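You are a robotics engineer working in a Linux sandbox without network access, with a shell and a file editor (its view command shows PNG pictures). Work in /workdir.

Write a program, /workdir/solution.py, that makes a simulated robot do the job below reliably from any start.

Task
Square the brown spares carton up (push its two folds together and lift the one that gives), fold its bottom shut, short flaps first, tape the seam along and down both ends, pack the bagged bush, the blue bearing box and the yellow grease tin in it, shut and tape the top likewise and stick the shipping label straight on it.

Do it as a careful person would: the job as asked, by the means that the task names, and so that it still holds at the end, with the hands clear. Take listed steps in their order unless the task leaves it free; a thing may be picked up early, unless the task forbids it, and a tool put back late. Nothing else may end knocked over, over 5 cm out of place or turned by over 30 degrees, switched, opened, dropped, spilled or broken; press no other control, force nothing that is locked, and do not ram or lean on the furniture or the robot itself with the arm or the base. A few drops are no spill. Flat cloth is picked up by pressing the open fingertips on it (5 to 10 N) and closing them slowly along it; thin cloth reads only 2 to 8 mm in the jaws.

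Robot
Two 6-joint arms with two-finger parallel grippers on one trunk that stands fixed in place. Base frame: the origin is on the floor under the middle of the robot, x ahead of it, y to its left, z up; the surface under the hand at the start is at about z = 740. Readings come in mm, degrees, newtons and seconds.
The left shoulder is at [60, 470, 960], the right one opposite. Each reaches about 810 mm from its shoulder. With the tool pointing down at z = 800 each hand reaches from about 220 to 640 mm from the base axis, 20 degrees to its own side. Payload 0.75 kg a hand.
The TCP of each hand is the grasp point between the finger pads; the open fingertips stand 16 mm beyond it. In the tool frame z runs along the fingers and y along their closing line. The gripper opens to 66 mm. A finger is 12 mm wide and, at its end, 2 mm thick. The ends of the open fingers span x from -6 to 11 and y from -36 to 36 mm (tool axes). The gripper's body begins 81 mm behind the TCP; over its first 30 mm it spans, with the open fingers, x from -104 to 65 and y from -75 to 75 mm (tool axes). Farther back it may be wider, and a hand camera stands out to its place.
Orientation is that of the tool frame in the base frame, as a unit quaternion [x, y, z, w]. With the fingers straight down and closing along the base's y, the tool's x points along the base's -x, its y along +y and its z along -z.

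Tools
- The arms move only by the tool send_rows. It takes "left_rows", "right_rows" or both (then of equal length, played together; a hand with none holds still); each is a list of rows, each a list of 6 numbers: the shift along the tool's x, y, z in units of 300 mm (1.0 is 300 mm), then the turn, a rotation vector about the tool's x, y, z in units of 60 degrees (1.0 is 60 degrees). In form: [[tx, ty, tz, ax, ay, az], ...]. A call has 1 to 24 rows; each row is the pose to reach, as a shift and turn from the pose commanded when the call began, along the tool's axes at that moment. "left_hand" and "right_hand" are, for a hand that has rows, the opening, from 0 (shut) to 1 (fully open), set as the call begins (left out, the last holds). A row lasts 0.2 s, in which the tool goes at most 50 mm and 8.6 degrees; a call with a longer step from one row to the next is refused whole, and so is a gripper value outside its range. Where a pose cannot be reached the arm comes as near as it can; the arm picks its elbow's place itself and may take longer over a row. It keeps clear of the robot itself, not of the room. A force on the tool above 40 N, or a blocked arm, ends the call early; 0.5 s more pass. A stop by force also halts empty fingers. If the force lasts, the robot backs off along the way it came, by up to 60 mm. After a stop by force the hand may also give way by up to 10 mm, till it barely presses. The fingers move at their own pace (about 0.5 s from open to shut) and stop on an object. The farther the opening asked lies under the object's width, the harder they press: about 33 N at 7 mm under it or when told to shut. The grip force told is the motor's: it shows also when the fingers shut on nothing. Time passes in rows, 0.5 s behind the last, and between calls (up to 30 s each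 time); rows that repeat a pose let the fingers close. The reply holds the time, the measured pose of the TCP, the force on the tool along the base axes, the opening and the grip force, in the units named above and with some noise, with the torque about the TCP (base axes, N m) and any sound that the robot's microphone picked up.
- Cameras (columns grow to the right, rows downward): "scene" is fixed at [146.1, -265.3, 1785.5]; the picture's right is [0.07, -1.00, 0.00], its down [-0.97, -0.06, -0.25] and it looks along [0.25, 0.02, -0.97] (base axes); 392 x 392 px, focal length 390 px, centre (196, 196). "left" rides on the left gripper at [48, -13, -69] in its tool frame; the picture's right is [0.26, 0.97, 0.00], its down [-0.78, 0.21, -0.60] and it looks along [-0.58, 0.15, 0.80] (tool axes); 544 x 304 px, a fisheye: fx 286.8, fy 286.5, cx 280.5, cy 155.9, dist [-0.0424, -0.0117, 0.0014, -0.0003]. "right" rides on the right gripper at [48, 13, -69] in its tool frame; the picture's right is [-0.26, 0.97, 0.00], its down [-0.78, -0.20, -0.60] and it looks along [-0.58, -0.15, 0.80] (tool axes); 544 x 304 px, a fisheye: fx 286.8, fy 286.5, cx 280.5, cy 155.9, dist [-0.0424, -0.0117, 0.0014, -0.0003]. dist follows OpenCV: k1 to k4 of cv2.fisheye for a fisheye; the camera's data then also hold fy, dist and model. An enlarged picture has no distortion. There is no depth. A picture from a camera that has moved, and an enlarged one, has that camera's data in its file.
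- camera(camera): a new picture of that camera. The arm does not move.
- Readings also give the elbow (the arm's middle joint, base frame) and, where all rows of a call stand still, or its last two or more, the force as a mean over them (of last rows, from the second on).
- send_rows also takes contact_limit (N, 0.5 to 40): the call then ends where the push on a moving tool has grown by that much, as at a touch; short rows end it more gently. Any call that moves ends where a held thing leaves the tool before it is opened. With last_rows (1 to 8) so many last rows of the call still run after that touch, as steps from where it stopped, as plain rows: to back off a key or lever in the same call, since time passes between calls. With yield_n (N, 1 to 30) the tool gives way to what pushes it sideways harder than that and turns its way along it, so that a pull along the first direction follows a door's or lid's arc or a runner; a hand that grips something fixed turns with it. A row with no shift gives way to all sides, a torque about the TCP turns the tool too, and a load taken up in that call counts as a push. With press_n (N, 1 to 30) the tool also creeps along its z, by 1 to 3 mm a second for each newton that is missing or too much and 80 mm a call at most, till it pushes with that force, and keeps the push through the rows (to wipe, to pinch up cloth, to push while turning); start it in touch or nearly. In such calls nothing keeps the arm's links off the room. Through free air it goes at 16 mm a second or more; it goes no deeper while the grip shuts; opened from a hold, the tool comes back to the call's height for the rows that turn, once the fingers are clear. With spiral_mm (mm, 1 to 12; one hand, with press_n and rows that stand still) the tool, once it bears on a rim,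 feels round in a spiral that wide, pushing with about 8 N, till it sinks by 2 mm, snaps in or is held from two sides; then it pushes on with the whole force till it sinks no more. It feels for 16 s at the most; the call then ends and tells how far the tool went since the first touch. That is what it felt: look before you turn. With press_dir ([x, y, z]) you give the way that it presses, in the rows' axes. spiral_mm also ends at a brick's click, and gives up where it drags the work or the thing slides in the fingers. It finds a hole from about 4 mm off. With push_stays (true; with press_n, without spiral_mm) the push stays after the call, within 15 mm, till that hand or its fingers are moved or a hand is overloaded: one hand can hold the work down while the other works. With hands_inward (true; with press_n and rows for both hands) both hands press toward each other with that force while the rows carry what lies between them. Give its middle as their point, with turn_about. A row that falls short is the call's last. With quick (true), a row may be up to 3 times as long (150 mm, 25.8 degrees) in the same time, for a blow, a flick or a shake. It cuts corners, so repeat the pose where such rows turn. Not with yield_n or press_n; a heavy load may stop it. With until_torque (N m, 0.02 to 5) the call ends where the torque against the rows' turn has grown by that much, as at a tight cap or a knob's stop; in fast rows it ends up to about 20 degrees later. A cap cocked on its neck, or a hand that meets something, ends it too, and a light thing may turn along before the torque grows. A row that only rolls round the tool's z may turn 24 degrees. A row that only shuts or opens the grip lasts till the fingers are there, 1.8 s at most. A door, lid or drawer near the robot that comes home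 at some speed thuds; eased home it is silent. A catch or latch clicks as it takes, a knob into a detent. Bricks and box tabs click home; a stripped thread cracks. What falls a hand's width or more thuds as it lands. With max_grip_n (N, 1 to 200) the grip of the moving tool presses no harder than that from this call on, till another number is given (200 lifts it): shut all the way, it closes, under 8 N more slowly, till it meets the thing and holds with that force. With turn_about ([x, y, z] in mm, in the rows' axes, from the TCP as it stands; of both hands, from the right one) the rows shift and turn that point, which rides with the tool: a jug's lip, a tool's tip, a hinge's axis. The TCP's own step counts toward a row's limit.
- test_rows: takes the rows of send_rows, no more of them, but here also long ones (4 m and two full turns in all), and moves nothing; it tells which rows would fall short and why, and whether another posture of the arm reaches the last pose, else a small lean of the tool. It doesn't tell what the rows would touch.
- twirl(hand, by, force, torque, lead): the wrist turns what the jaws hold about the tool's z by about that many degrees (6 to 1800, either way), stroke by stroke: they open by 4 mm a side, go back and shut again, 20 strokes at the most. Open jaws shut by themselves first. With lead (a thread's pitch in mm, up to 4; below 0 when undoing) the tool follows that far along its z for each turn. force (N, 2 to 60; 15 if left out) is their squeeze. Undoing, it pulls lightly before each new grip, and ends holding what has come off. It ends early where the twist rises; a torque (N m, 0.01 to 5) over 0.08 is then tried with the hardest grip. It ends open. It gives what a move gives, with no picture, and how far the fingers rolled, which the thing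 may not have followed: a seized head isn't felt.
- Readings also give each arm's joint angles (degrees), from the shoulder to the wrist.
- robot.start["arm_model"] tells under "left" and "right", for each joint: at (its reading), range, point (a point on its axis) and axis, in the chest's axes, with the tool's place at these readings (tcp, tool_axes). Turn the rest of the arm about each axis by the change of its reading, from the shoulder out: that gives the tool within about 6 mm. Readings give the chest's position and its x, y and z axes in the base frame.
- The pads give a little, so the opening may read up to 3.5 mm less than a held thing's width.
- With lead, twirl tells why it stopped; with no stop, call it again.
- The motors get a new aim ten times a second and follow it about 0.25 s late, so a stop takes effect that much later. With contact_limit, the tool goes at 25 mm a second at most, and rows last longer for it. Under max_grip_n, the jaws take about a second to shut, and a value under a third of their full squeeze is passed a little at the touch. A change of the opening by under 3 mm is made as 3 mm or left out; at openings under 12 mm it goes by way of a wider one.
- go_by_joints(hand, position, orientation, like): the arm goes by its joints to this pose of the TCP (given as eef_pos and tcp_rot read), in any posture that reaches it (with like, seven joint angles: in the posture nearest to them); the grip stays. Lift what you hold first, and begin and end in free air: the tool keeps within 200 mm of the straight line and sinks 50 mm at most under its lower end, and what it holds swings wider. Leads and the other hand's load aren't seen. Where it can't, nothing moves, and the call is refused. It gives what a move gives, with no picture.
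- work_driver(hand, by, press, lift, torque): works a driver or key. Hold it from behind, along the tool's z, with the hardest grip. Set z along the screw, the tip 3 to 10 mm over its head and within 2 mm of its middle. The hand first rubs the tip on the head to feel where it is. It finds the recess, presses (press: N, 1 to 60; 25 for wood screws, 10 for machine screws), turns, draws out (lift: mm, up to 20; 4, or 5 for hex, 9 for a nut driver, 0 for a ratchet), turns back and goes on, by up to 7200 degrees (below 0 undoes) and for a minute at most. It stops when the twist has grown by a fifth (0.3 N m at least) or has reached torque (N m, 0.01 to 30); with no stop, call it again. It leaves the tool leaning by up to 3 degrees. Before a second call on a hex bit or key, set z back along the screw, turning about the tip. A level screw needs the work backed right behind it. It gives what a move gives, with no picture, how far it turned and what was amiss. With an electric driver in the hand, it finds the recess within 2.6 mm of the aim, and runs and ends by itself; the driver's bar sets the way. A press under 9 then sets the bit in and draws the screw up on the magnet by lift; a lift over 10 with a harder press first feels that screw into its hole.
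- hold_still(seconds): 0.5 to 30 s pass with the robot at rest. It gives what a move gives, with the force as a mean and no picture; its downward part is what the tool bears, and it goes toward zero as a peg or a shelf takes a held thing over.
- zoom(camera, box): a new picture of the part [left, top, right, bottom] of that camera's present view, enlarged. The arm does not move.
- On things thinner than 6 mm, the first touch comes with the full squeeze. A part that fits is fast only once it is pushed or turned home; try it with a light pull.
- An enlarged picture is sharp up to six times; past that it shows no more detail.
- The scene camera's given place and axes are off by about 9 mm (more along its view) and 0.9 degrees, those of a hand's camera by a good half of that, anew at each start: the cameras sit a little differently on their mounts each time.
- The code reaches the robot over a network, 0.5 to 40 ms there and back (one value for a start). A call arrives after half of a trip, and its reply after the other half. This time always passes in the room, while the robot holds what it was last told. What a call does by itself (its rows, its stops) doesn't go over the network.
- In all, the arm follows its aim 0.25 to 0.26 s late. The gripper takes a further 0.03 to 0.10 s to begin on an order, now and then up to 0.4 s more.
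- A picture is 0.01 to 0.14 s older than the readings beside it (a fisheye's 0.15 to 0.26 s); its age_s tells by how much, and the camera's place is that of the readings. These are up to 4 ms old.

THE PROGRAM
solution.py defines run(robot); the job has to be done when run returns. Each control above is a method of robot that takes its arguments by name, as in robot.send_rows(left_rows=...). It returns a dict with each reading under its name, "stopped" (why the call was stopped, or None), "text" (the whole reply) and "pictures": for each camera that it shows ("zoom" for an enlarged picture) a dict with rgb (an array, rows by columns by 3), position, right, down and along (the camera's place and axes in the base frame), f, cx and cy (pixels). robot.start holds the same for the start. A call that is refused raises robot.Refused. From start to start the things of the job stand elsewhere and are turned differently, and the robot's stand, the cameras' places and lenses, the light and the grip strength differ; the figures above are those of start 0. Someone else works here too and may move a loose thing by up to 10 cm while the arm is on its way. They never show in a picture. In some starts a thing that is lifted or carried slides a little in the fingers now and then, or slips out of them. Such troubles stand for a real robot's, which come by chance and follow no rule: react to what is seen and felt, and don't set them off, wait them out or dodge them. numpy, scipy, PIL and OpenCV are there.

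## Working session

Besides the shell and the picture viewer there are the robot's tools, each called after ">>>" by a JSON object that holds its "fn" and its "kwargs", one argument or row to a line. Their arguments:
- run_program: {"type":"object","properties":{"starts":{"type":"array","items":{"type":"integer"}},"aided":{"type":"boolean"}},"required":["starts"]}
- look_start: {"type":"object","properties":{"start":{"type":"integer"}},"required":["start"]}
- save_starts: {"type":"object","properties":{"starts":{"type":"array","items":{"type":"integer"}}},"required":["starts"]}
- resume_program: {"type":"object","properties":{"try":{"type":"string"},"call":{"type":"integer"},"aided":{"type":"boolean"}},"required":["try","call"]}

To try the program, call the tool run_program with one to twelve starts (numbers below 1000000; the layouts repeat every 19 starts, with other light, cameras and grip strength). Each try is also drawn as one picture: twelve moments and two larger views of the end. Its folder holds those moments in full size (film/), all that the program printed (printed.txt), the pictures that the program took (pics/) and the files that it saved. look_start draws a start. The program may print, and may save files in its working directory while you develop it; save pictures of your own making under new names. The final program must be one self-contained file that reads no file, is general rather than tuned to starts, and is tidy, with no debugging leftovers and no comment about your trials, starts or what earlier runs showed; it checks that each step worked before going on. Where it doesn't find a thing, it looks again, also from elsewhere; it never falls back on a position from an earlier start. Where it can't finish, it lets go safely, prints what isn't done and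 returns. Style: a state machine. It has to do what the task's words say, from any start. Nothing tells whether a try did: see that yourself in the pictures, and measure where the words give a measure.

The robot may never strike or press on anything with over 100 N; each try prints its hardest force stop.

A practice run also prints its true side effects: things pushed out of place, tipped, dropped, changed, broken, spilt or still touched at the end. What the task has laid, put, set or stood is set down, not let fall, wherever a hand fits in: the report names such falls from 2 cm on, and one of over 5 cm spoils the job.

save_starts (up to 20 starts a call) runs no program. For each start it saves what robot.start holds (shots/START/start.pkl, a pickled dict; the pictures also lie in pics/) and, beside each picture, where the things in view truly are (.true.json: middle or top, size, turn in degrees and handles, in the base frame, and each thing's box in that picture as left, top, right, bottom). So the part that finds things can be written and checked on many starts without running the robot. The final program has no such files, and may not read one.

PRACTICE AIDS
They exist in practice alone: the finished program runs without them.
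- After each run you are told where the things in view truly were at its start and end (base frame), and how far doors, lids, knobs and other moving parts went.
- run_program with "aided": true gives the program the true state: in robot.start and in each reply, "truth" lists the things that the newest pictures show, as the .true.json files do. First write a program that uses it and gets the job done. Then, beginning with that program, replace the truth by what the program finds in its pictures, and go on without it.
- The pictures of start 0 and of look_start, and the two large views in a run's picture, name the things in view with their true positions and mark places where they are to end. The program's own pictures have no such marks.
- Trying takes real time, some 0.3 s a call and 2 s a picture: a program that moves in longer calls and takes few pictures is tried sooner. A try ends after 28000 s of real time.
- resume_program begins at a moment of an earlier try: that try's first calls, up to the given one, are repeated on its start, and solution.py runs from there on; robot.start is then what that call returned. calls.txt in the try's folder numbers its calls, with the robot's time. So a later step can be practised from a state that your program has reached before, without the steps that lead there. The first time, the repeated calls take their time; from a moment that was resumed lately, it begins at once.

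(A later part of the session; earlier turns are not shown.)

>>> {"fn": "run_program", "kwargs": {
  "starts": [0,1,3,5,7,10,13,17],
  "aided": true
}}

```text
start 0: the program ran to its end; ended at 45 s after 37 calls; force stops 0; side effects: none; picture: runs/081_start0/film.png
truly, at the start (base frame, mm): brown spares carton middle [386.0, -213.0, 742.0], turned -79.0 degrees; bagged bush middle [295.0, 28.0, 760.0], turned -78.0 degrees; brown spares carton inside top [343.0, -222.0, 828.0], turned -79.0 degrees; blue bearing box middle [350.0, 136.0, 751.0], turned -157.0 degrees; yellow grease tin middle [474.0, 160.0, 755.0], turned 13.0 degrees; shipping label middle [515.0, 11.0, 815.0], turned -75.0 degrees; brown spares carton left wall middle [380.0, -179.0, 749.0], turned to 2.0 degrees (shut 90.0, open 0.0); brown spares carton back wall middle [418.0, -380.0, 752.0], turned to 178.0 degrees (shut 90.0, open 0.0); brown spares carton left bottom flap middle [291.0, -196.0, 749.0], turned to 0.0 degrees (shut 90.0, open 0.0); brown spares carton front bottom flap middle [294.0, -231.0, 742.0], turned to 0.0 degrees (shut 90.0, open 0.0); brown spares carton left top flap middle [468.0, -162.0, 749.0], turned to 0.0 degrees (shut 90.0, open 0.0); brown spares carton front top flap middle [479.0, -196.0, 742.0], turned to 0.0 degrees (shut 90.0, open 0.0); brown spares carton back bottom flap middle [326.0, -398.0, 752.0], turned to 0.0 degrees (shut 90.0, open 0.0); brown spares carton back top flap middle [511.0, -363.0, 752.0], turned to 0.0 degrees (shut 90.0, open 0.0); label feeder middle [540.0, 18.0, 777.0], turned -75.0 degrees; carton leaflet middle [740.0, -391.0, 873.0], turned -95.0 degrees
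truly, at the end (base frame, mm): brown spares carton middle [390.0, -210.0, 742.0], turned -80.0 degrees; bagged bush middle [295.0, 28.0, 760.0], turned -78.0 degrees; brown spares carton inside top [347.0, -218.0, 828.0], turned -80.0 degrees; blue bearing box middle [350.0, 136.0, 751.0], turned -157.0 degrees; yellow grease tin middle [474.0, 160.0, 755.0], turned 13.0 degrees; shipping label middle [515.0, 11.0, 815.0], turned -75.0 degrees; brown spares carton back wall middle [419.0, -378.0, 752.0], turned to 178.0 degrees (shut 90.0, open 0.0); brown spares carton back bottom flap middle [326.0, -393.0, 752.0], turned to -0.8 degrees (shut 90.0, open 0.0); brown spares carton back top flap middle [511.0, -362.0, 751.0], turned to 0.4 degrees (shut 90.0, open 0.0); red tape gun middle [449.0, -623.0, 767.0], turned -165.0 degrees; green tote tag middle [270.0, 605.0, 783.0], turned -90.0 degrees; cross divider middle [435.0, 568.0, 768.0], turned 0.0 degrees; brown spares carton front bottom flap middle [298.0, -226.0, 742.0], turned to 0.3 degrees (shut 90.0, open 0.0); brown spares carton front top flap middle [483.0, -194.0, 742.0], turned to 0.3 degrees (shut 90.0, open 0.0); cross divider middle [435.0, 616.0, 768.0], turned 0.0 degrees; brown spares carton left wall middle [385.0, -175.0, 749.0], turned to 2.0 degrees (shut 90.0, open 0.0)
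truly, parts that move: brown spares carton left wall turns from 90 (shut) to 0 (open) degrees: 2 at the start, 2 to 2 on the way, 2 at the end; brown spares carton back wall turns from 90 (shut) to 0 (open) degrees: 178 at the start, 178 to 178 on the way, 178 at the end; brown spares carton left bottom flap turns from 90 (shut) to 0 (open) degrees: 0 at the start, 0 to 0 on the way, 0 at the end; brown spares carton front bottom flap turns from 90 (shut) to 0 (open) degrees: 0 at the start, 0 to 0.3 on the way, 0.3 at the end; brown spares carton left top flap turns from 90 (shut) to 0 (open) degrees: 0 at the start, 0 to 0 on the way, 0 at the end; brown spares carton front top flap turns from 90 (shut) to 0 (open) degrees: 0 at the start, 0 to 0.3 on the way, 0.3 at the end; brown spares carton back bottom flap turns from 90 (shut) to 0 (open) degrees: 0 at the start, -0.8 to 0 on the way, -0.8 at the end; brown spares carton back top flap turns from 90 (shut) to 0 (open) degrees: 0 at the start, 0 to 0.4 on the way, 0.4 at the end
Not done: square the carton; shut and tape its bottom; pack the bagged bush; pack the blue bearing box; pack the yellow grease tin; shut and tape its top; stick the label on

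start 1: the program ran to its end; ended at 58 s after 44 calls; force stops 0; side effects: none; picture: runs/081_start1/film.png
truly, at the start (base frame, mm): bagged bush middle [269.0, 177.0, 760.0], turned 1.0 degrees; brown spares carton inside top [365.0, -146.0, 828.0], turned -111.0 degrees; blue bearing box middle [232.0, -16.0, 751.0], turned -180.0 degrees; yellow grease tin middle [282.0, 89.0, 755.0], turned -171.0 degrees; shipping label middle [418.0, 45.0, 815.0], turned -91.0 degrees; brown spares carton left wall middle [419.0, -129.0, 749.0], turned to 2.0 degrees (shut 90.0, open 0.0); brown spares carton front bottom flap middle [319.0, -129.0, 742.0], turned to 0.0 degrees (shut 90.0, open 0.0); brown spares carton left bottom flap middle [335.0, -97.0, 749.0], turned to 0.0 degrees (shut 90.0, open 0.0); brown spares carton back wall middle [347.0, -321.0, 752.0], turned to 178.0 degrees (shut 90.0, open 0.0); brown spares carton left top flap middle [503.0, -161.0, 749.0], turned to 0.0 degrees (shut 90.0, open 0.0); brown spares carton front top flap middle [495.0, -195.0, 742.0], turned to 0.0 degrees (shut 90.0, open 0.0); brown spares carton back bottom flap middle [259.0, -288.0, 752.0], turned to 0.0 degrees (shut 90.0, open 0.0); label feeder middle [444.0, 45.0, 777.0], turned -91.0 degrees; brown spares carton back top flap middle [435.0, -354.0, 752.0], turned to 0.0 degrees (shut 90.0, open 0.0); carton leaflet middle [727.0, -214.0, 873.0], turned -86.0 degrees
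truly, at the end (base frame, mm): bagged bush middle [269.0, 177.0, 760.0], turned 1.0 degrees; brown spares carton inside top [365.0, -146.0, 828.0], turned -111.0 degrees; blue bearing box middle [232.0, -16.0, 751.0], turned -180.0 degrees; yellow grease tin middle [282.0, 89.0, 755.0], turned -171.0 degrees; shipping label middle [418.0, 45.0, 815.0], turned -91.0 degrees; brown spares carton back top flap middle [435.0, -354.0, 752.0], turned to 0.0 degrees (shut 90.0, open 0.0); brown spares carton back wall middle [347.0, -321.0, 752.0], turned to 178.0 degrees (shut 90.0, open 0.0); red tape gun middle [425.0, -631.0, 767.0], turned 146.0 degrees; green tote tag middle [270.0, 605.0, 783.0], turned -90.0 degrees; brown spares carton back bottom flap middle [259.0, -288.0, 752.0], turned to 0.0 degrees (shut 90.0, open 0.0); cross divider middle [435.0, 568.0, 768.0], turned 0.0 degrees; cross divider middle [435.0, 616.0, 768.0], turned 0.0 degrees; divider stand middle [383.0, 640.0, 753.0], turned -90.0 degrees; brown spares carton front top flap middle [495.0, -195.0, 742.0], turned to 0.0 degrees (shut 90.0, open 0.0); cross divider middle [435.0, 664.0, 768.0], turned 0.0 degrees; brown spares carton left top flap middle [503.0, -161.0, 749.0], turned to 0.0 degrees (shut 90.0, open 0.0)
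truly, parts that move: brown spares carton left wall turns from 90 (shut) to 0 (open) degrees: 2 at the start, 2 to 2 on the way, 2 at the end; brown spares carton front bottom flap turns from 90 (shut) to 0 (open) degrees: 0 at the start, 0 to 0 on the way, 0 at the end; brown spares carton left bottom flap turns from 90 (shut) to 0 (open) degrees: 0 at the start, 0 to 0 on the way, 0 at the end; brown spares carton back wall turns from 90 (shut) to 0 (open) degrees: 178 at the start, 178 to 178 on the way, 178 at the end; brown spares carton left top flap turns from 90 (shut) to 0 (open) degrees: 0 at the start, 0 to 0 on the way, 0 at the end; brown spares carton front top flap turns from 90 (shut) to 0 (open) degrees: 0 at the start, 0 to 0 on the way, 0 at the end; brown spares carton back bottom flap turns from 90 (shut) to 0 (open) degrees: 0 at the start, 0 to 0 on the way, 0 at the end; brown spares carton back top flap turns from 90 (shut) to 0 (open) degrees: 0 at the start, 0 to 0 on the way, 0 at the end
Not done: square the carton; shut and tape its bottom; pack the bagged bush; pack the blue bearing box; pack the yellow grease tin; shut and tape its top; stick the label on

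start 3: the program ran to its end; ended at 40 s after 36 calls; force stops 0; side effects: none; picture: runs/081_start3/film.png
truly, at the start (base frame, mm): brown spares carton middle [420.0, -95.0, 742.0], turned -90.0 degrees; bagged bush middle [327.0, 292.0, 760.0], turned -130.0 degrees; brown spares carton inside top [375.0, -95.0, 828.0], turned -90.0 degrees; blue bearing box middle [441.0, 125.0, 751.0], turned -31.0 degrees; yellow grease tin middle [447.0, 219.0, 755.0], turned 13.0 degrees; shipping label middle [550.0, 130.0, 815.0], turned -90.0 degrees; brown spares carton front bottom flap middle [326.0, -95.0, 742.0], turned to 0.0 degrees (shut 90.0, open 0.0); brown spares carton left bottom flap middle [330.0, -60.0, 749.0], turned to 0.0 degrees (shut 90.0, open 0.0); brown spares carton back bottom flap middle [326.0, -265.0, 752.0], turned to 0.0 degrees (shut 90.0, open 0.0); brown spares carton left wall middle [420.0, -60.0, 749.0], turned to 2.0 degrees (shut 90.0, open 0.0); brown spares carton back wall middle [420.0, -265.0, 752.0], turned to 178.0 degrees (shut 90.0, open 0.0); brown spares carton left top flap middle [510.0, -60.0, 749.0], turned to 0.0 degrees (shut 90.0, open 0.0); brown spares carton front top flap middle [514.0, -95.0, 742.0], turned to 0.0 degrees (shut 90.0, open 0.0); brown spares carton back top flap middle [514.0, -265.0, 752.0], turned to 0.0 degrees (shut 90.0, open 0.0); label feeder middle [576.0, 130.0, 777.0], turned -90.0 degrees
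truly, at the end (base frame, mm): brown spares carton middle [420.0, -95.0, 742.0], turned -90.0 degrees; bagged bush middle [327.0, 292.0, 760.0], turned -130.0 degrees; brown spares carton inside top [375.0, -95.0, 828.0], turned -90.0 degrees; blue bearing box middle [441.0, 125.0, 751.0], turned -31.0 degrees; yellow grease tin middle [447.0, 219.0, 755.0], turned 13.0 degrees; shipping label middle [550.0, 130.0, 815.0], turned -90.0 degrees; red tape gun middle [309.0, -675.0, 785.0], turned 90.0 degrees; brown spares carton back bottom flap middle [326.0, -265.0, 752.0], turned to 0.0 degrees (shut 90.0, open 0.0); green tote tag middle [320.0, 705.0, 783.0], turned -90.0 degrees; brown spares carton back wall middle [420.0, -265.0, 752.0], turned to 178.0 degrees (shut 90.0, open 0.0); cross divider middle [485.0, 668.0, 768.0], turned 0.0 degrees; brown spares carton right top flap middle [510.0, -300.0, 745.0], turned to -0.0 degrees (shut 90.0, open 0.0); brown spares carton back top flap middle [514.0, -265.0, 752.0], turned to 0.0 degrees (shut 90.0, open 0.0); cross divider middle [485.0, 716.0, 768.0], turned 0.0 degrees; divider stand middle [433.0, 740.0, 753.0], turned -90.0 degrees
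truly, parts that move: brown spares carton front bottom flap turns from 90 (shut) to 0 (open) degrees: 0 at the start, 0 to 0 on the way, 0 at the end; brown spares carton left bottom flap turns from 90 (shut) to 0 (open) degrees: 0 at the start, 0 to 0 on the way, 0 at the end; brown spares carton back bottom flap turns from 90 (shut) to 0 (open) degrees: 0 at the start, 0 to 0 on the way, 0 at the end; brown spares carton left wall turns from 90 (shut) to 0 (open) degrees: 2 at the start, 2 to 2 on the way, 2 at the end; brown spares carton back wall turns from 90 (shut) to 0 (open) degrees: 178 at the start, 178 to 178 on the way, 178 at the end; brown spares carton left top flap turns from 90 (shut) to 0 (open) degrees: 0 at the start, 0 to 0 on the way, 0 at the end; brown spares carton front top flap turns from 90 (shut) to 0 (open) degrees: 0 at the start, 0 to 0 on the way, 0 at the end; brown spares carton back top flap turns from 90 (shut) to 0 (open) degrees: 0 at the start, 0 to 0 on the way, 0 at the end
Not done: square the carton; shut and tape its bottom; pack the bagged bush; pack the blue bearing box; pack the yellow grease tin; shut and tape its top; stick the label on

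start 5: the program ran to its end; ended at 39 s after 36 calls; force stops 0; side effects: none; picture: runs/081_start5/film.png
truly, at the start (base frame, mm): brown spares carton middle [420.0, -195.0, 742.0], turned -90.0 degrees; bagged bush middle [473.0, 161.0, 760.0], turned -51.0 degrees; brown spares carton inside top [375.0, -195.0, 828.0], turned -90.0 degrees; blue bearing box middle [450.0, 46.0, 751.0], turned 78.0 degrees; yellow grease tin middle [334.0, 78.0, 755.0], turned 122.0 degrees; shipping label middle [550.0, 30.0, 815.0], turned -90.0 degrees; brown spares carton left bottom flap middle [330.0, -160.0, 749.0], turned to 0.0 degrees (shut 90.0, open 0.0); brown spares carton front bottom flap middle [326.0, -195.0, 742.0], turned to 0.0 degrees (shut 90.0, open 0.0); brown spares carton left wall middle [420.0, -160.0, 749.0], turned to 2.0 degrees (shut 90.0, open 0.0); brown spares carton back bottom flap middle [326.0, -365.0, 752.0], turned to 0.0 degrees (shut 90.0, open 0.0); brown spares carton back wall middle [420.0, -365.0, 752.0], turned to 178.0 degrees (shut 90.0, open 0.0); label feeder middle [576.0, 30.0, 777.0], turned -90.0 degrees; brown spares carton left top flap middle [510.0, -160.0, 749.0], turned to 0.0 degrees (shut 90.0, open 0.0); brown spares carton front top flap middle [514.0, -195.0, 742.0], turned to 0.0 degrees (shut 90.0, open 0.0); brown spares carton back top flap middle [514.0, -365.0, 752.0], turned to 0.0 degrees (shut 90.0, open 0.0)
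truly, at the end (base frame, mm): brown spares carton middle [419.0, -192.0, 742.0], turned -87.0 degrees; bagged bush middle [473.0, 161.0, 760.0], turned -51.0 degrees; brown spares carton inside top [375.0, -195.0, 829.0], turned -87.0 degrees; blue bearing box middle [450.0, 46.0, 751.0], turned 78.0 degrees; yellow grease tin middle [334.0, 78.0, 755.0], turned 122.0 degrees; shipping label middle [550.0, 30.0, 815.0], turned -90.0 degrees; brown spares carton back bottom flap middle [335.0, -367.0, 751.0], turned to 0.6 degrees (shut 90.0, open 0.0); brown spares carton back wall middle [429.0, -362.0, 752.0], turned to 178.0 degrees (shut 90.0, open 0.0); red tape gun middle [367.0, -565.0, 769.0], turned 169.0 degrees; brown spares carton front bottom flap middle [326.0, -197.0, 742.0], turned to 0.1 degrees (shut 90.0, open 0.0); green tote tag middle [320.0, 605.0, 783.0], turned -90.0 degrees; brown spares carton back top flap middle [522.0, -357.0, 751.0], turned to 0.4 degrees (shut 90.0, open 0.0); brown spares carton left bottom flap middle [328.0, -162.0, 749.0], turned to 0.1 degrees (shut 90.0, open 0.0); brown spares carton left wall middle [417.0, -157.0, 749.0], turned to 2.0 degrees (shut 90.0, open 0.0); cross divider middle [485.0, 568.0, 768.0], turned 0.0 degrees; brown spares carton front top flap middle [513.0, -187.0, 742.0], turned to 0.1 degrees (shut 90.0, open 0.0)
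truly, parts that move: brown spares carton left bottom flap turns from 90 (shut) to 0 (open) degrees: 0 at the start, 0 to 0.1 on the way, 0.1 at the end; brown spares carton front bottom flap turns from 90 (shut) to 0 (open) degrees: 0 at the start, 0 to 0.1 on the way, 0.1 at the end; brown spares carton left wall turns from 90 (shut) to 0 (open) degrees: 2 at the start, 2 to 2 on the way, 2 at the end; brown spares carton back bottom flap turns from 90 (shut) to 0 (open) degrees: 0 at the start, 0 to 0.6 on the way, 0.6 at the end; brown spares carton back wall turns from 90 (shut) to 0 (open) degrees: 178 at the start, 178 to 178 on the way, 178 at the end; brown spares carton left top flap turns from 90 (shut) to 0 (open) degrees: 0 at the start, 0 to 0 on the way, 0 at the end; brown spares carton front top flap turns from 90 (shut) to 0 (open) degrees: 0 at the start, 0 to 0.1 on the way, 0.1 at the end; brown spares carton back top flap turns from 90 (shut) to 0 (open) degrees: 0 at the start, 0 to 0.4 on the way, 0.4 at the end
Not done: square the carton; shut and tape its bottom; pack the bagged bush; pack the blue bearing box; pack the yellow grease tin; shut and tape its top; stick the label on

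start 7: the program ran to its end; ended at 43 s after 38 calls; force stops 0; side effects: none; picture: runs/081_start7/film.png
truly, at the start (base frame, mm): brown spares carton middle [420.0, -145.0, 742.0], turned -90.0 degrees; bagged bush middle [479.0, 24.0, 760.0], turned 2.0 degrees; brown spares carton inside top [375.0, -145.0, 828.0], turned -90.0 degrees; blue bearing box middle [333.0, 129.0, 751.0], turned 61.0 degrees; yellow grease tin middle [444.0, 146.0, 755.0], turned 51.0 degrees; shipping label middle [550.0, 80.0, 815.0], turned -90.0 degrees; brown spares carton back bottom flap middle [326.0, -315.0, 752.0], turned to 0.0 degrees (shut 90.0, open 0.0); brown spares carton front bottom flap middle [326.0, -145.0, 742.0], turned to 0.0 degrees (shut 90.0, open 0.0); brown spares carton back wall middle [420.0, -315.0, 752.0], turned to 178.0 degrees (shut 90.0, open 0.0); brown spares carton left bottom flap middle [330.0, -110.0, 749.0], turned to 0.0 degrees (shut 90.0, open 0.0); brown spares carton left wall middle [420.0, -110.0, 749.0], turned to 2.0 degrees (shut 90.0, open 0.0); brown spares carton back top flap middle [514.0, -315.0, 752.0], turned to 0.0 degrees (shut 90.0, open 0.0); brown spares carton front top flap middle [514.0, -145.0, 742.0], turned to 0.0 degrees (shut 90.0, open 0.0); brown spares carton left top flap middle [510.0, -110.0, 749.0], turned to 0.0 degrees (shut 90.0, open 0.0); label feeder middle [576.0, 80.0, 777.0], turned -90.0 degrees; red tape gun middle [449.0, -566.0, 769.0], turned 10.0 degrees
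truly, at the end (base frame, mm): brown spares carton middle [450.0, -108.0, 742.0], turned -101.0 degrees; bagged bush middle [481.0, 29.0, 760.0], turned 3.0 degrees; brown spares carton inside top [406.0, -100.0, 829.0], turned -101.0 degrees; blue bearing box middle [333.0, 129.0, 751.0], turned 61.0 degrees; yellow grease tin middle [444.0, 146.0, 755.0], turned 51.0 degrees; shipping label middle [550.0, 80.0, 815.0], turned -90.0 degrees; brown spares carton back wall middle [418.0, -275.0, 752.0], turned to 178.0 degrees (shut 90.0, open 0.0); brown spares carton back bottom flap middle [326.0, -258.0, 751.0], turned to 0.7 degrees (shut 90.0, open 0.0); red tape gun middle [410.0, -535.0, 769.0], turned 154.0 degrees; brown spares carton back top flap middle [511.0, -293.0, 751.0], turned to 0.1 degrees (shut 90.0, open 0.0); green tote tag middle [320.0, 655.0, 783.0], turned -90.0 degrees; brown spares carton front bottom flap middle [358.0, -91.0, 742.0], turned to -0.1 degrees (shut 90.0, open 0.0); brown spares carton left wall middle [456.0, -74.0, 749.0], turned to 2.0 degrees (shut 90.0, open 0.0); brown spares carton front top flap middle [542.0, -126.0, 742.0], turned to 0.2 degrees (shut 90.0, open 0.0); brown spares carton left bottom flap middle [368.0, -57.0, 749.0], turned to 0.2 degrees (shut 90.0, open 0.0); cross divider middle [485.0, 618.0, 768.0], turned 0.0 degrees
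truly, parts that move: brown spares carton back bottom flap turns from 90 (shut) to 0 (open) degrees: 0 at the start, 0 to 0.7 on the way, 0.7 at the end; brown spares carton front bottom flap turns from 90 (shut) to 0 (open) degrees: 0 at the start, -0.1 to 0 on the way, -0.1 at the end; brown spares carton back wall turns from 90 (shut) to 0 (open) degrees: 178 at the start, 178 to 178 on the way, 178 at the end; brown spares carton left bottom flap turns from 90 (shut) to 0 (open) degrees: 0 at the start, 0 to 0.2 on the way, 0.2 at the end; brown spares carton left wall turns from 90 (shut) to 0 (open) degrees: 2 at the start, 2 to 2 on the way, 2 at the end; brown spares carton back top flap turns from 90 (shut) to 0 (open) degrees: 0 at the start, 0 to 0.1 on the way, 0.1 at the end; brown spares carton front top flap turns from 90 (shut) to 0 (open) degrees: 0 at the start, 0 to 0.2 on the way, 0.2 at the end; brown spares carton left top flap turns from 90 (shut) to 0 (open) degrees: 0 at the start, 0 to 0 on the way, 0 at the end
Not done: square the carton; shut and tape its bottom; pack the bagged bush; pack the blue bearing box; pack the yellow grease tin; shut and tape its top; stick the label on

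start 10: the program ran to its end; ended at 46 s after 41 calls; force stops 0; side effects: none; picture: runs/081_start10/film.png
truly, at the start (base frame, mm): brown spares carton middle [470.0, -245.0, 742.0], turned -90.0 degrees; bagged bush middle [431.0, 41.0, 760.0], turned -36.0 degrees; brown spares carton inside top [425.0, -245.0, 828.0], turned -90.0 degrees; blue bearing box middle [551.0, 107.0, 751.0], turned -136.0 degrees; yellow grease tin middle [454.0, 125.0, 755.0], turned -27.0 degrees; shipping label middle [600.0, -20.0, 815.0], turned -90.0 degrees; brown spares carton front bottom flap middle [376.0, -245.0, 742.0], turned to 0.0 degrees (shut 90.0, open 0.0); brown spares carton left bottom flap middle [380.0, -210.0, 749.0], turned to 0.0 degrees (shut 90.0, open 0.0); brown spares carton back bottom flap middle [376.0, -415.0, 752.0], turned to 0.0 degrees (shut 90.0, open 0.0); brown spares carton left wall middle [470.0, -210.0, 749.0], turned to 2.0 degrees (shut 90.0, open 0.0); brown spares carton back wall middle [470.0, -415.0, 752.0], turned to 178.0 degrees (shut 90.0, open 0.0); brown spares carton left top flap middle [560.0, -210.0, 749.0], turned to 0.0 degrees (shut 90.0, open 0.0); brown spares carton front top flap middle [564.0, -245.0, 742.0], turned to 0.0 degrees (shut 90.0, open 0.0); brown spares carton back top flap middle [564.0, -415.0, 752.0], turned to 0.0 degrees (shut 90.0, open 0.0); label feeder middle [626.0, -20.0, 777.0], turned -90.0 degrees
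truly, at the end (base frame, mm): bagged bush middle [431.0, 41.0, 760.0], turned -36.0 degrees; brown spares carton inside top [424.0, -245.0, 829.0], turned -89.0 degrees; blue bearing box middle [551.0, 107.0, 751.0], turned -136.0 degrees; yellow grease tin middle [454.0, 125.0, 755.0], turned -27.0 degrees; shipping label middle [600.0, -20.0, 815.0], turned -90.0 degrees; brown spares carton back bottom flap middle [377.0, -415.0, 751.0], turned to 0.5 degrees (shut 90.0, open 0.0); red tape gun middle [303.0, -562.0, 769.0], turned 110.0 degrees; brown spares carton front bottom flap middle [375.0, -245.0, 742.0], turned to -0.0 degrees (shut 90.0, open 0.0); green tote tag middle [370.0, 555.0, 783.0], turned -90.0 degrees; brown spares carton left bottom flap middle [378.0, -210.0, 748.0], turned to 0.3 degrees (shut 90.0, open 0.0); brown spares carton back wall middle [470.0, -414.0, 752.0], turned to 178.0 degrees (shut 90.0, open 0.0); brown spares carton left wall middle [468.0, -209.0, 749.0], turned to 2.0 degrees (shut 90.0, open 0.0); brown spares carton back top flap middle [564.0, -413.0, 751.0], turned to 0.2 degrees (shut 90.0, open 0.0); cross divider middle [535.0, 518.0, 768.0], turned 0.0 degrees; divider stand middle [483.0, 590.0, 753.0], turned -90.0 degrees; cross divider middle [535.0, 566.0, 768.0], turned 0.0 degrees
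truly, parts that move: brown spares carton front bottom flap turns from 90 (shut) to 0 (open) degrees: 0 at the start, 0 to 0 on the way, -0 at the end; brown spares carton left bottom flap turns from 90 (shut) to 0 (open) degrees: 0 at the start, 0 to 0.3 on the way, 0.3 at the end; brown spares carton back bottom flap turns from 90 (shut) to 0 (open) degrees: 0 at the start, 0 to 0.5 on the way, 0.5 at the end; brown spares carton left wall turns from 90 (shut) to 0 (open) degrees: 2 at the start, 2 to 2 on the way, 2 at the end; brown spares carton back wall turns from 90 (shut) to 0 (open) degrees: 178 at the start, 178 to 178 on the way, 178 at the end; brown spares carton left top flap turns from 90 (shut) to 0 (open) degrees: 0 at the start, 0 to 0 on the way, 0 at the end; brown spares carton front top flap turns from 90 (shut) to 0 (open) degrees: 0 at the start, 0 to 0 on the way, 0 at the end; brown spares carton back top flap turns from 90 (shut) to 0 (open) degrees: 0 at the start, 0 to 0.2 on the way, 0.2 at the end
Not done: square the carton; shut and tape its bottom; pack the bagged bush; pack the blue bearing box; pack the yellow grease tin; shut and tape its top; stick the label on

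start 13: the program ran to its end; ended at 37 s after 35 calls; force stops 0; side effects: none; picture: runs/081_start13/film.png
truly, at the start (base frame, mm): brown spares carton middle [370.0, -145.0, 742.0], turned -90.0 degrees; bagged bush middle [369.0, 117.0, 760.0], turned 138.0 degrees; brown spares carton inside top [325.0, -145.0, 828.0], turned -90.0 degrees; blue bearing box middle [284.0, 238.0, 751.0], turned -159.0 degrees; yellow grease tin middle [261.0, 49.0, 755.0], turned -103.0 degrees; shipping label middle [500.0, 80.0, 815.0], turned -90.0 degrees; label feeder middle [526.0, 80.0, 777.0], turned -90.0 degrees; brown spares carton left bottom flap middle [280.0, -110.0, 749.0], turned to 0.0 degrees (shut 90.0, open 0.0); brown spares carton left wall middle [370.0, -110.0, 749.0], turned to 2.0 degrees (shut 90.0, open 0.0); brown spares carton front bottom flap middle [276.0, -145.0, 742.0], turned to 0.0 degrees (shut 90.0, open 0.0); brown spares carton left top flap middle [460.0, -110.0, 749.0], turned to 0.0 degrees (shut 90.0, open 0.0); brown spares carton back bottom flap middle [276.0, -315.0, 752.0], turned to 0.0 degrees (shut 90.0, open 0.0); brown spares carton back wall middle [370.0, -315.0, 752.0], turned to 178.0 degrees (shut 90.0, open 0.0); brown spares carton front top flap middle [464.0, -145.0, 742.0], turned to 0.0 degrees (shut 90.0, open 0.0); brown spares carton back top flap middle [464.0, -315.0, 752.0], turned to 0.0 degrees (shut 90.0, open 0.0)
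truly, at the end (base frame, mm): brown spares carton middle [370.0, -145.0, 742.0], turned -90.0 degrees; bagged bush middle [369.0, 117.0, 760.0], turned 138.0 degrees; brown spares carton inside top [325.0, -145.0, 828.0], turned -90.0 degrees; blue bearing box middle [284.0, 238.0, 751.0], turned -159.0 degrees; yellow grease tin middle [261.0, 49.0, 755.0], turned -103.0 degrees; shipping label middle [500.0, 80.0, 815.0], turned -90.0 degrees; red tape gun middle [361.0, -653.0, 769.0], turned 61.0 degrees; brown spares carton back bottom flap middle [276.0, -315.0, 752.0], turned to 0.0 degrees (shut 90.0, open 0.0); brown spares carton back wall middle [370.0, -315.0, 752.0], turned to 178.0 degrees (shut 90.0, open 0.0); brown spares carton back top flap middle [464.0, -315.0, 752.0], turned to 0.0 degrees (shut 90.0, open 0.0); green tote tag middle [270.0, 655.0, 783.0], turned -90.0 degrees; cross divider middle [435.0, 618.0, 768.0], turned 0.0 degrees; cross divider middle [435.0, 666.0, 768.0], turned 0.0 degrees; divider stand middle [383.0, 690.0, 753.0], turned -90.0 degrees; cross divider middle [435.0, 714.0, 768.0], turned 0.0 degrees; brown spares carton front bottom flap middle [276.0, -145.0, 742.0], turned to 0.0 degrees (shut 90.0, open 0.0)
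truly, parts that move: brown spares carton left bottom flap turns from 90 (shut) to 0 (open) degrees: 0 at the start, 0 to 0 on the way, 0 at the end; brown spares carton left wall turns from 90 (shut) to 0 (open) degrees: 2 at the start, 2 to 2 on the way, 2 at the end; brown spares carton front bottom flap turns from 90 (shut) to 0 (open) degrees: 0 at the start, 0 to 0 on the way, 0 at the end; brown spares carton left top flap turns from 90 (shut) to 0 (open) degrees: 0 at the start, 0 to 0 on the way, 0 at the end; brown spares carton back bottom flap turns from 90 (shut) to 0 (open) degrees: 0 at the start, 0 to 0 on the way, 0 at the end; brown spares carton back wall turns from 90 (shut) to 0 (open) degrees: 178 at the start, 178 to 178 on the way, 178 at the end; brown spares carton front top flap turns from 90 (shut) to 0 (open) degrees: 0 at the start, 0 to 0 on the way, 0 at the end; brown spares carton back top flap turns from 90 (shut) to 0 (open) degrees: 0 at the start, 0 to 0 on the way, 0 at the end
Not done: square the carton; shut and tape its bottom; pack the bagged bush; pack the blue bearing box; pack the yellow grease tin; shut and tape its top; stick the label on

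start 17: the program ran to its end; ended at 39 s after 35 calls; force stops 0; side effects: none; picture: runs/081_start17/film.png
truly, at the start (base frame, mm): brown spares carton middle [406.0, -205.0, 742.0], turned -81.0 degrees; bagged bush middle [307.0, -25.0, 760.0], turned 156.0 degrees; brown spares carton inside top [361.0, -212.0, 828.0], turned -81.0 degrees; blue bearing box middle [303.0, 199.0, 751.0], turned -69.0 degrees; yellow grease tin middle [389.0, 65.0, 755.0], turned 44.0 degrees; shipping label middle [559.0, -54.0, 815.0], turned -93.0 degrees; brown spares carton back wall middle [432.0, -373.0, 752.0], turned to 178.0 degrees (shut 90.0, open 0.0); brown spares carton back bottom flap middle [339.0, -387.0, 752.0], turned to 0.0 degrees (shut 90.0, open 0.0); brown spares carton back top flap middle [524.0, -358.0, 752.0], turned to 0.0 degrees (shut 90.0, open 0.0); brown spares carton front bottom flap middle [313.0, -219.0, 742.0], turned to 0.0 degrees (shut 90.0, open 0.0); brown spares carton left wall middle [400.0, -170.0, 749.0], turned to 2.0 degrees (shut 90.0, open 0.0); brown spares carton left bottom flap middle [311.0, -184.0, 749.0], turned to 0.0 degrees (shut 90.0, open 0.0); brown spares carton front top flap middle [498.0, -190.0, 742.0], turned to 0.0 degrees (shut 90.0, open 0.0); brown spares carton left top flap middle [489.0, -156.0, 749.0], turned to 0.0 degrees (shut 90.0, open 0.0); red tape gun middle [435.0, -604.0, 769.0], turned 3.0 degrees; carton leaflet middle [759.0, -300.0, 873.0], turned -90.0 degrees
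truly, at the end (base frame, mm): brown spares carton middle [405.0, -199.0, 746.0], turned -80.0 degrees; bagged bush middle [307.0, -25.0, 760.0], turned 156.0 degrees; blue bearing box middle [303.0, 199.0, 751.0], turned -69.0 degrees; yellow grease tin middle [389.0, 65.0, 755.0], turned 44.0 degrees; shipping label middle [559.0, -54.0, 815.0], turned -93.0 degrees; brown spares carton back bottom flap middle [341.0, -382.0, 750.0], turned to 0.4 degrees (shut 90.0, open 0.0); brown spares carton front bottom flap middle [313.0, -214.0, 746.0], turned to -0.0 degrees (shut 90.0, open 0.0); brown spares carton back wall middle [433.0, -366.0, 750.0], turned to 178.0 degrees (shut 90.0, open 0.0); red tape gun middle [338.0, -527.0, 771.0], turned 9.0 degrees; brown spares carton left bottom flap middle [311.0, -179.0, 754.0], turned to 0.4 degrees (shut 90.0, open 0.0); green tote tag middle [270.0, 605.0, 783.0], turned -90.0 degrees; brown spares carton left wall middle [399.0, -164.0, 754.0], turned to 2.0 degrees (shut 90.0, open 0.0); brown spares carton back top flap middle [526.0, -351.0, 750.0], turned to 0.2 degrees (shut 90.0, open 0.0); cross divider middle [435.0, 568.0, 768.0], turned 0.0 degrees; brown spares carton front top flap middle [498.0, -183.0, 746.0], turned to 0.1 degrees (shut 90.0, open 0.0); cross divider middle [435.0, 616.0, 768.0], turned 0.0 degrees
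truly, parts that move: brown spares carton back wall turns from 90 (shut) to 0 (open) degrees: 178 at the start, 178 to 178 on the way, 178 at the end; brown spares carton back bottom flap turns from 90 (shut) to 0 (open) degrees: 0 at the start, 0 to 0.4 on the way, 0.4 at the end; brown spares carton back top flap turns from 90 (shut) to 0 (open) degrees: 0 at the start, 0 to 0.2 on the way, 0.2 at the end; brown spares carton front bottom flap turns from 90 (shut) to 0 (open) degrees: 0 at the start, 0 to 0 on the way, -0 at the end; brown spares carton left wall turns from 90 (shut) to 0 (open) degrees: 2 at the start, 2 to 2 on the way, 2 at the end; brown spares carton left bottom flap turns from 90 (shut) to 0 (open) degrees: 0 at the start, 0 to 0.4 on the way, 0.4 at the end; brown spares carton front top flap turns from 90 (shut) to 0 (open) degrees: 0 at the start, 0 to 0.1 on the way, 0.1 at the end; brown spares carton left top flap turns from 90 (shut) to 0 (open) degrees: 0 at the start, 0 to 0 on the way, 0 at the end
Not done: square the carton; shut and tape its bottom; pack the bagged bush; pack the blue bearing box; pack the yellow grease tin; shut and tape its top; stick the label on
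```

```bash
cd /workdir && for r in runs/081_*; do echo $r $(grep -h "DROP" $r/log.txt | cut -c1-12) $(grep TRUE $r/log.txt | tail -1); done; python3 - <<'E'
import cv2,numpy as np,glob,re
ims=[]
for r in sorted(glob.glob('/workdir/runs/081_*'),key=lambda r:int(r.split('start')[1])):
    n=[int(l.split()[1]) for l in open(r+'/log.txt') if l.startswith('view')]
    row=[]
    for k in (n[0],n[-1]):
        im=cv2.resize(cv2.imread(f'{r}/v{k:03d}r.png'),(400,224),interpolation=cv2.INTER_AREA); cv2.putText(im,r.split('start')[1]+':'+str(k),(4,16),0,0.55,(255,0,255),2); row.append(im)
    ims.append(np.hstack(row))
cv2.imwrite('/workdir/tmp/a.png',np.vstack([np.hstack(ims[i:i+2]) for i in range(0,8,2)]))
E
```

```text
runs/081_start0 DROP 52 59 [ TRUE {'centre': [449.0, -623.0, 767.0], 'yaw': -165.0, 'tilt': 176, 'handles': [[544.0, -615.0, 761.0]], 'foot_top_z': [727.0, 808.0]}
runs/081_start1 DROP 53 60 [ TRUE {'centre': [425.0, -631.0, 767.0], 'yaw': 146.0, 'tilt': 176, 'handles': [[493.0, -697.0, 761.0]], 'foot_top_z': [727.0, 808.0]}
runs/081_start10 DROP 27 61 [ TRUE {'centre': [303.0, -562.0, 769.0], 'yaw': 110.0, 'tilt': 0, 'handles': [[351.0, -644.0, 769.0]], 'foot_top_z': [740.0, 798.0]}
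runs/081_start13 DROP 15 59 [ TRUE {'centre': [361.0, -653.0, 769.0], 'yaw': 61.0, 'tilt': 0, 'handles': [[332.0, -744.0, 769.0]], 'foot_top_z': [740.0, 798.0]}
runs/081_start17 DROP 11 59 [ TRUE {'centre': [338.0, -527.0, 771.0], 'yaw': 9.0, 'tilt': 3, 'handles': [[249.0, -559.0, 769.0]], 'foot_top_z': [738.0, 804.0]}
runs/081_start3 DROP 21 58 [ TRUE {'centre': [309.0, -675.0, 785.0], 'yaw': 90.0, 'tilt': 90, 'handles': [[309.0, -767.0, 759.0]], 'foot_top_z': [661.0, 909.0]}
runs/081_start5 DROP 30 60 [ TRUE {'centre': [367.0, -565.0, 769.0], 'yaw': 169.0, 'tilt': 0, 'handles': [[462.0, -565.0, 769.0]], 'foot_top_z': [740.0, 798.0]}
runs/081_start7 DROP 40 57 [ TRUE {'centre': [410.0, -535.0, 769.0], 'yaw': 154.0, 'tilt': 0, 'handles': [[501.0, -561.0, 769.0]], 'foot_top_z': [740.0, 798.0]}
```

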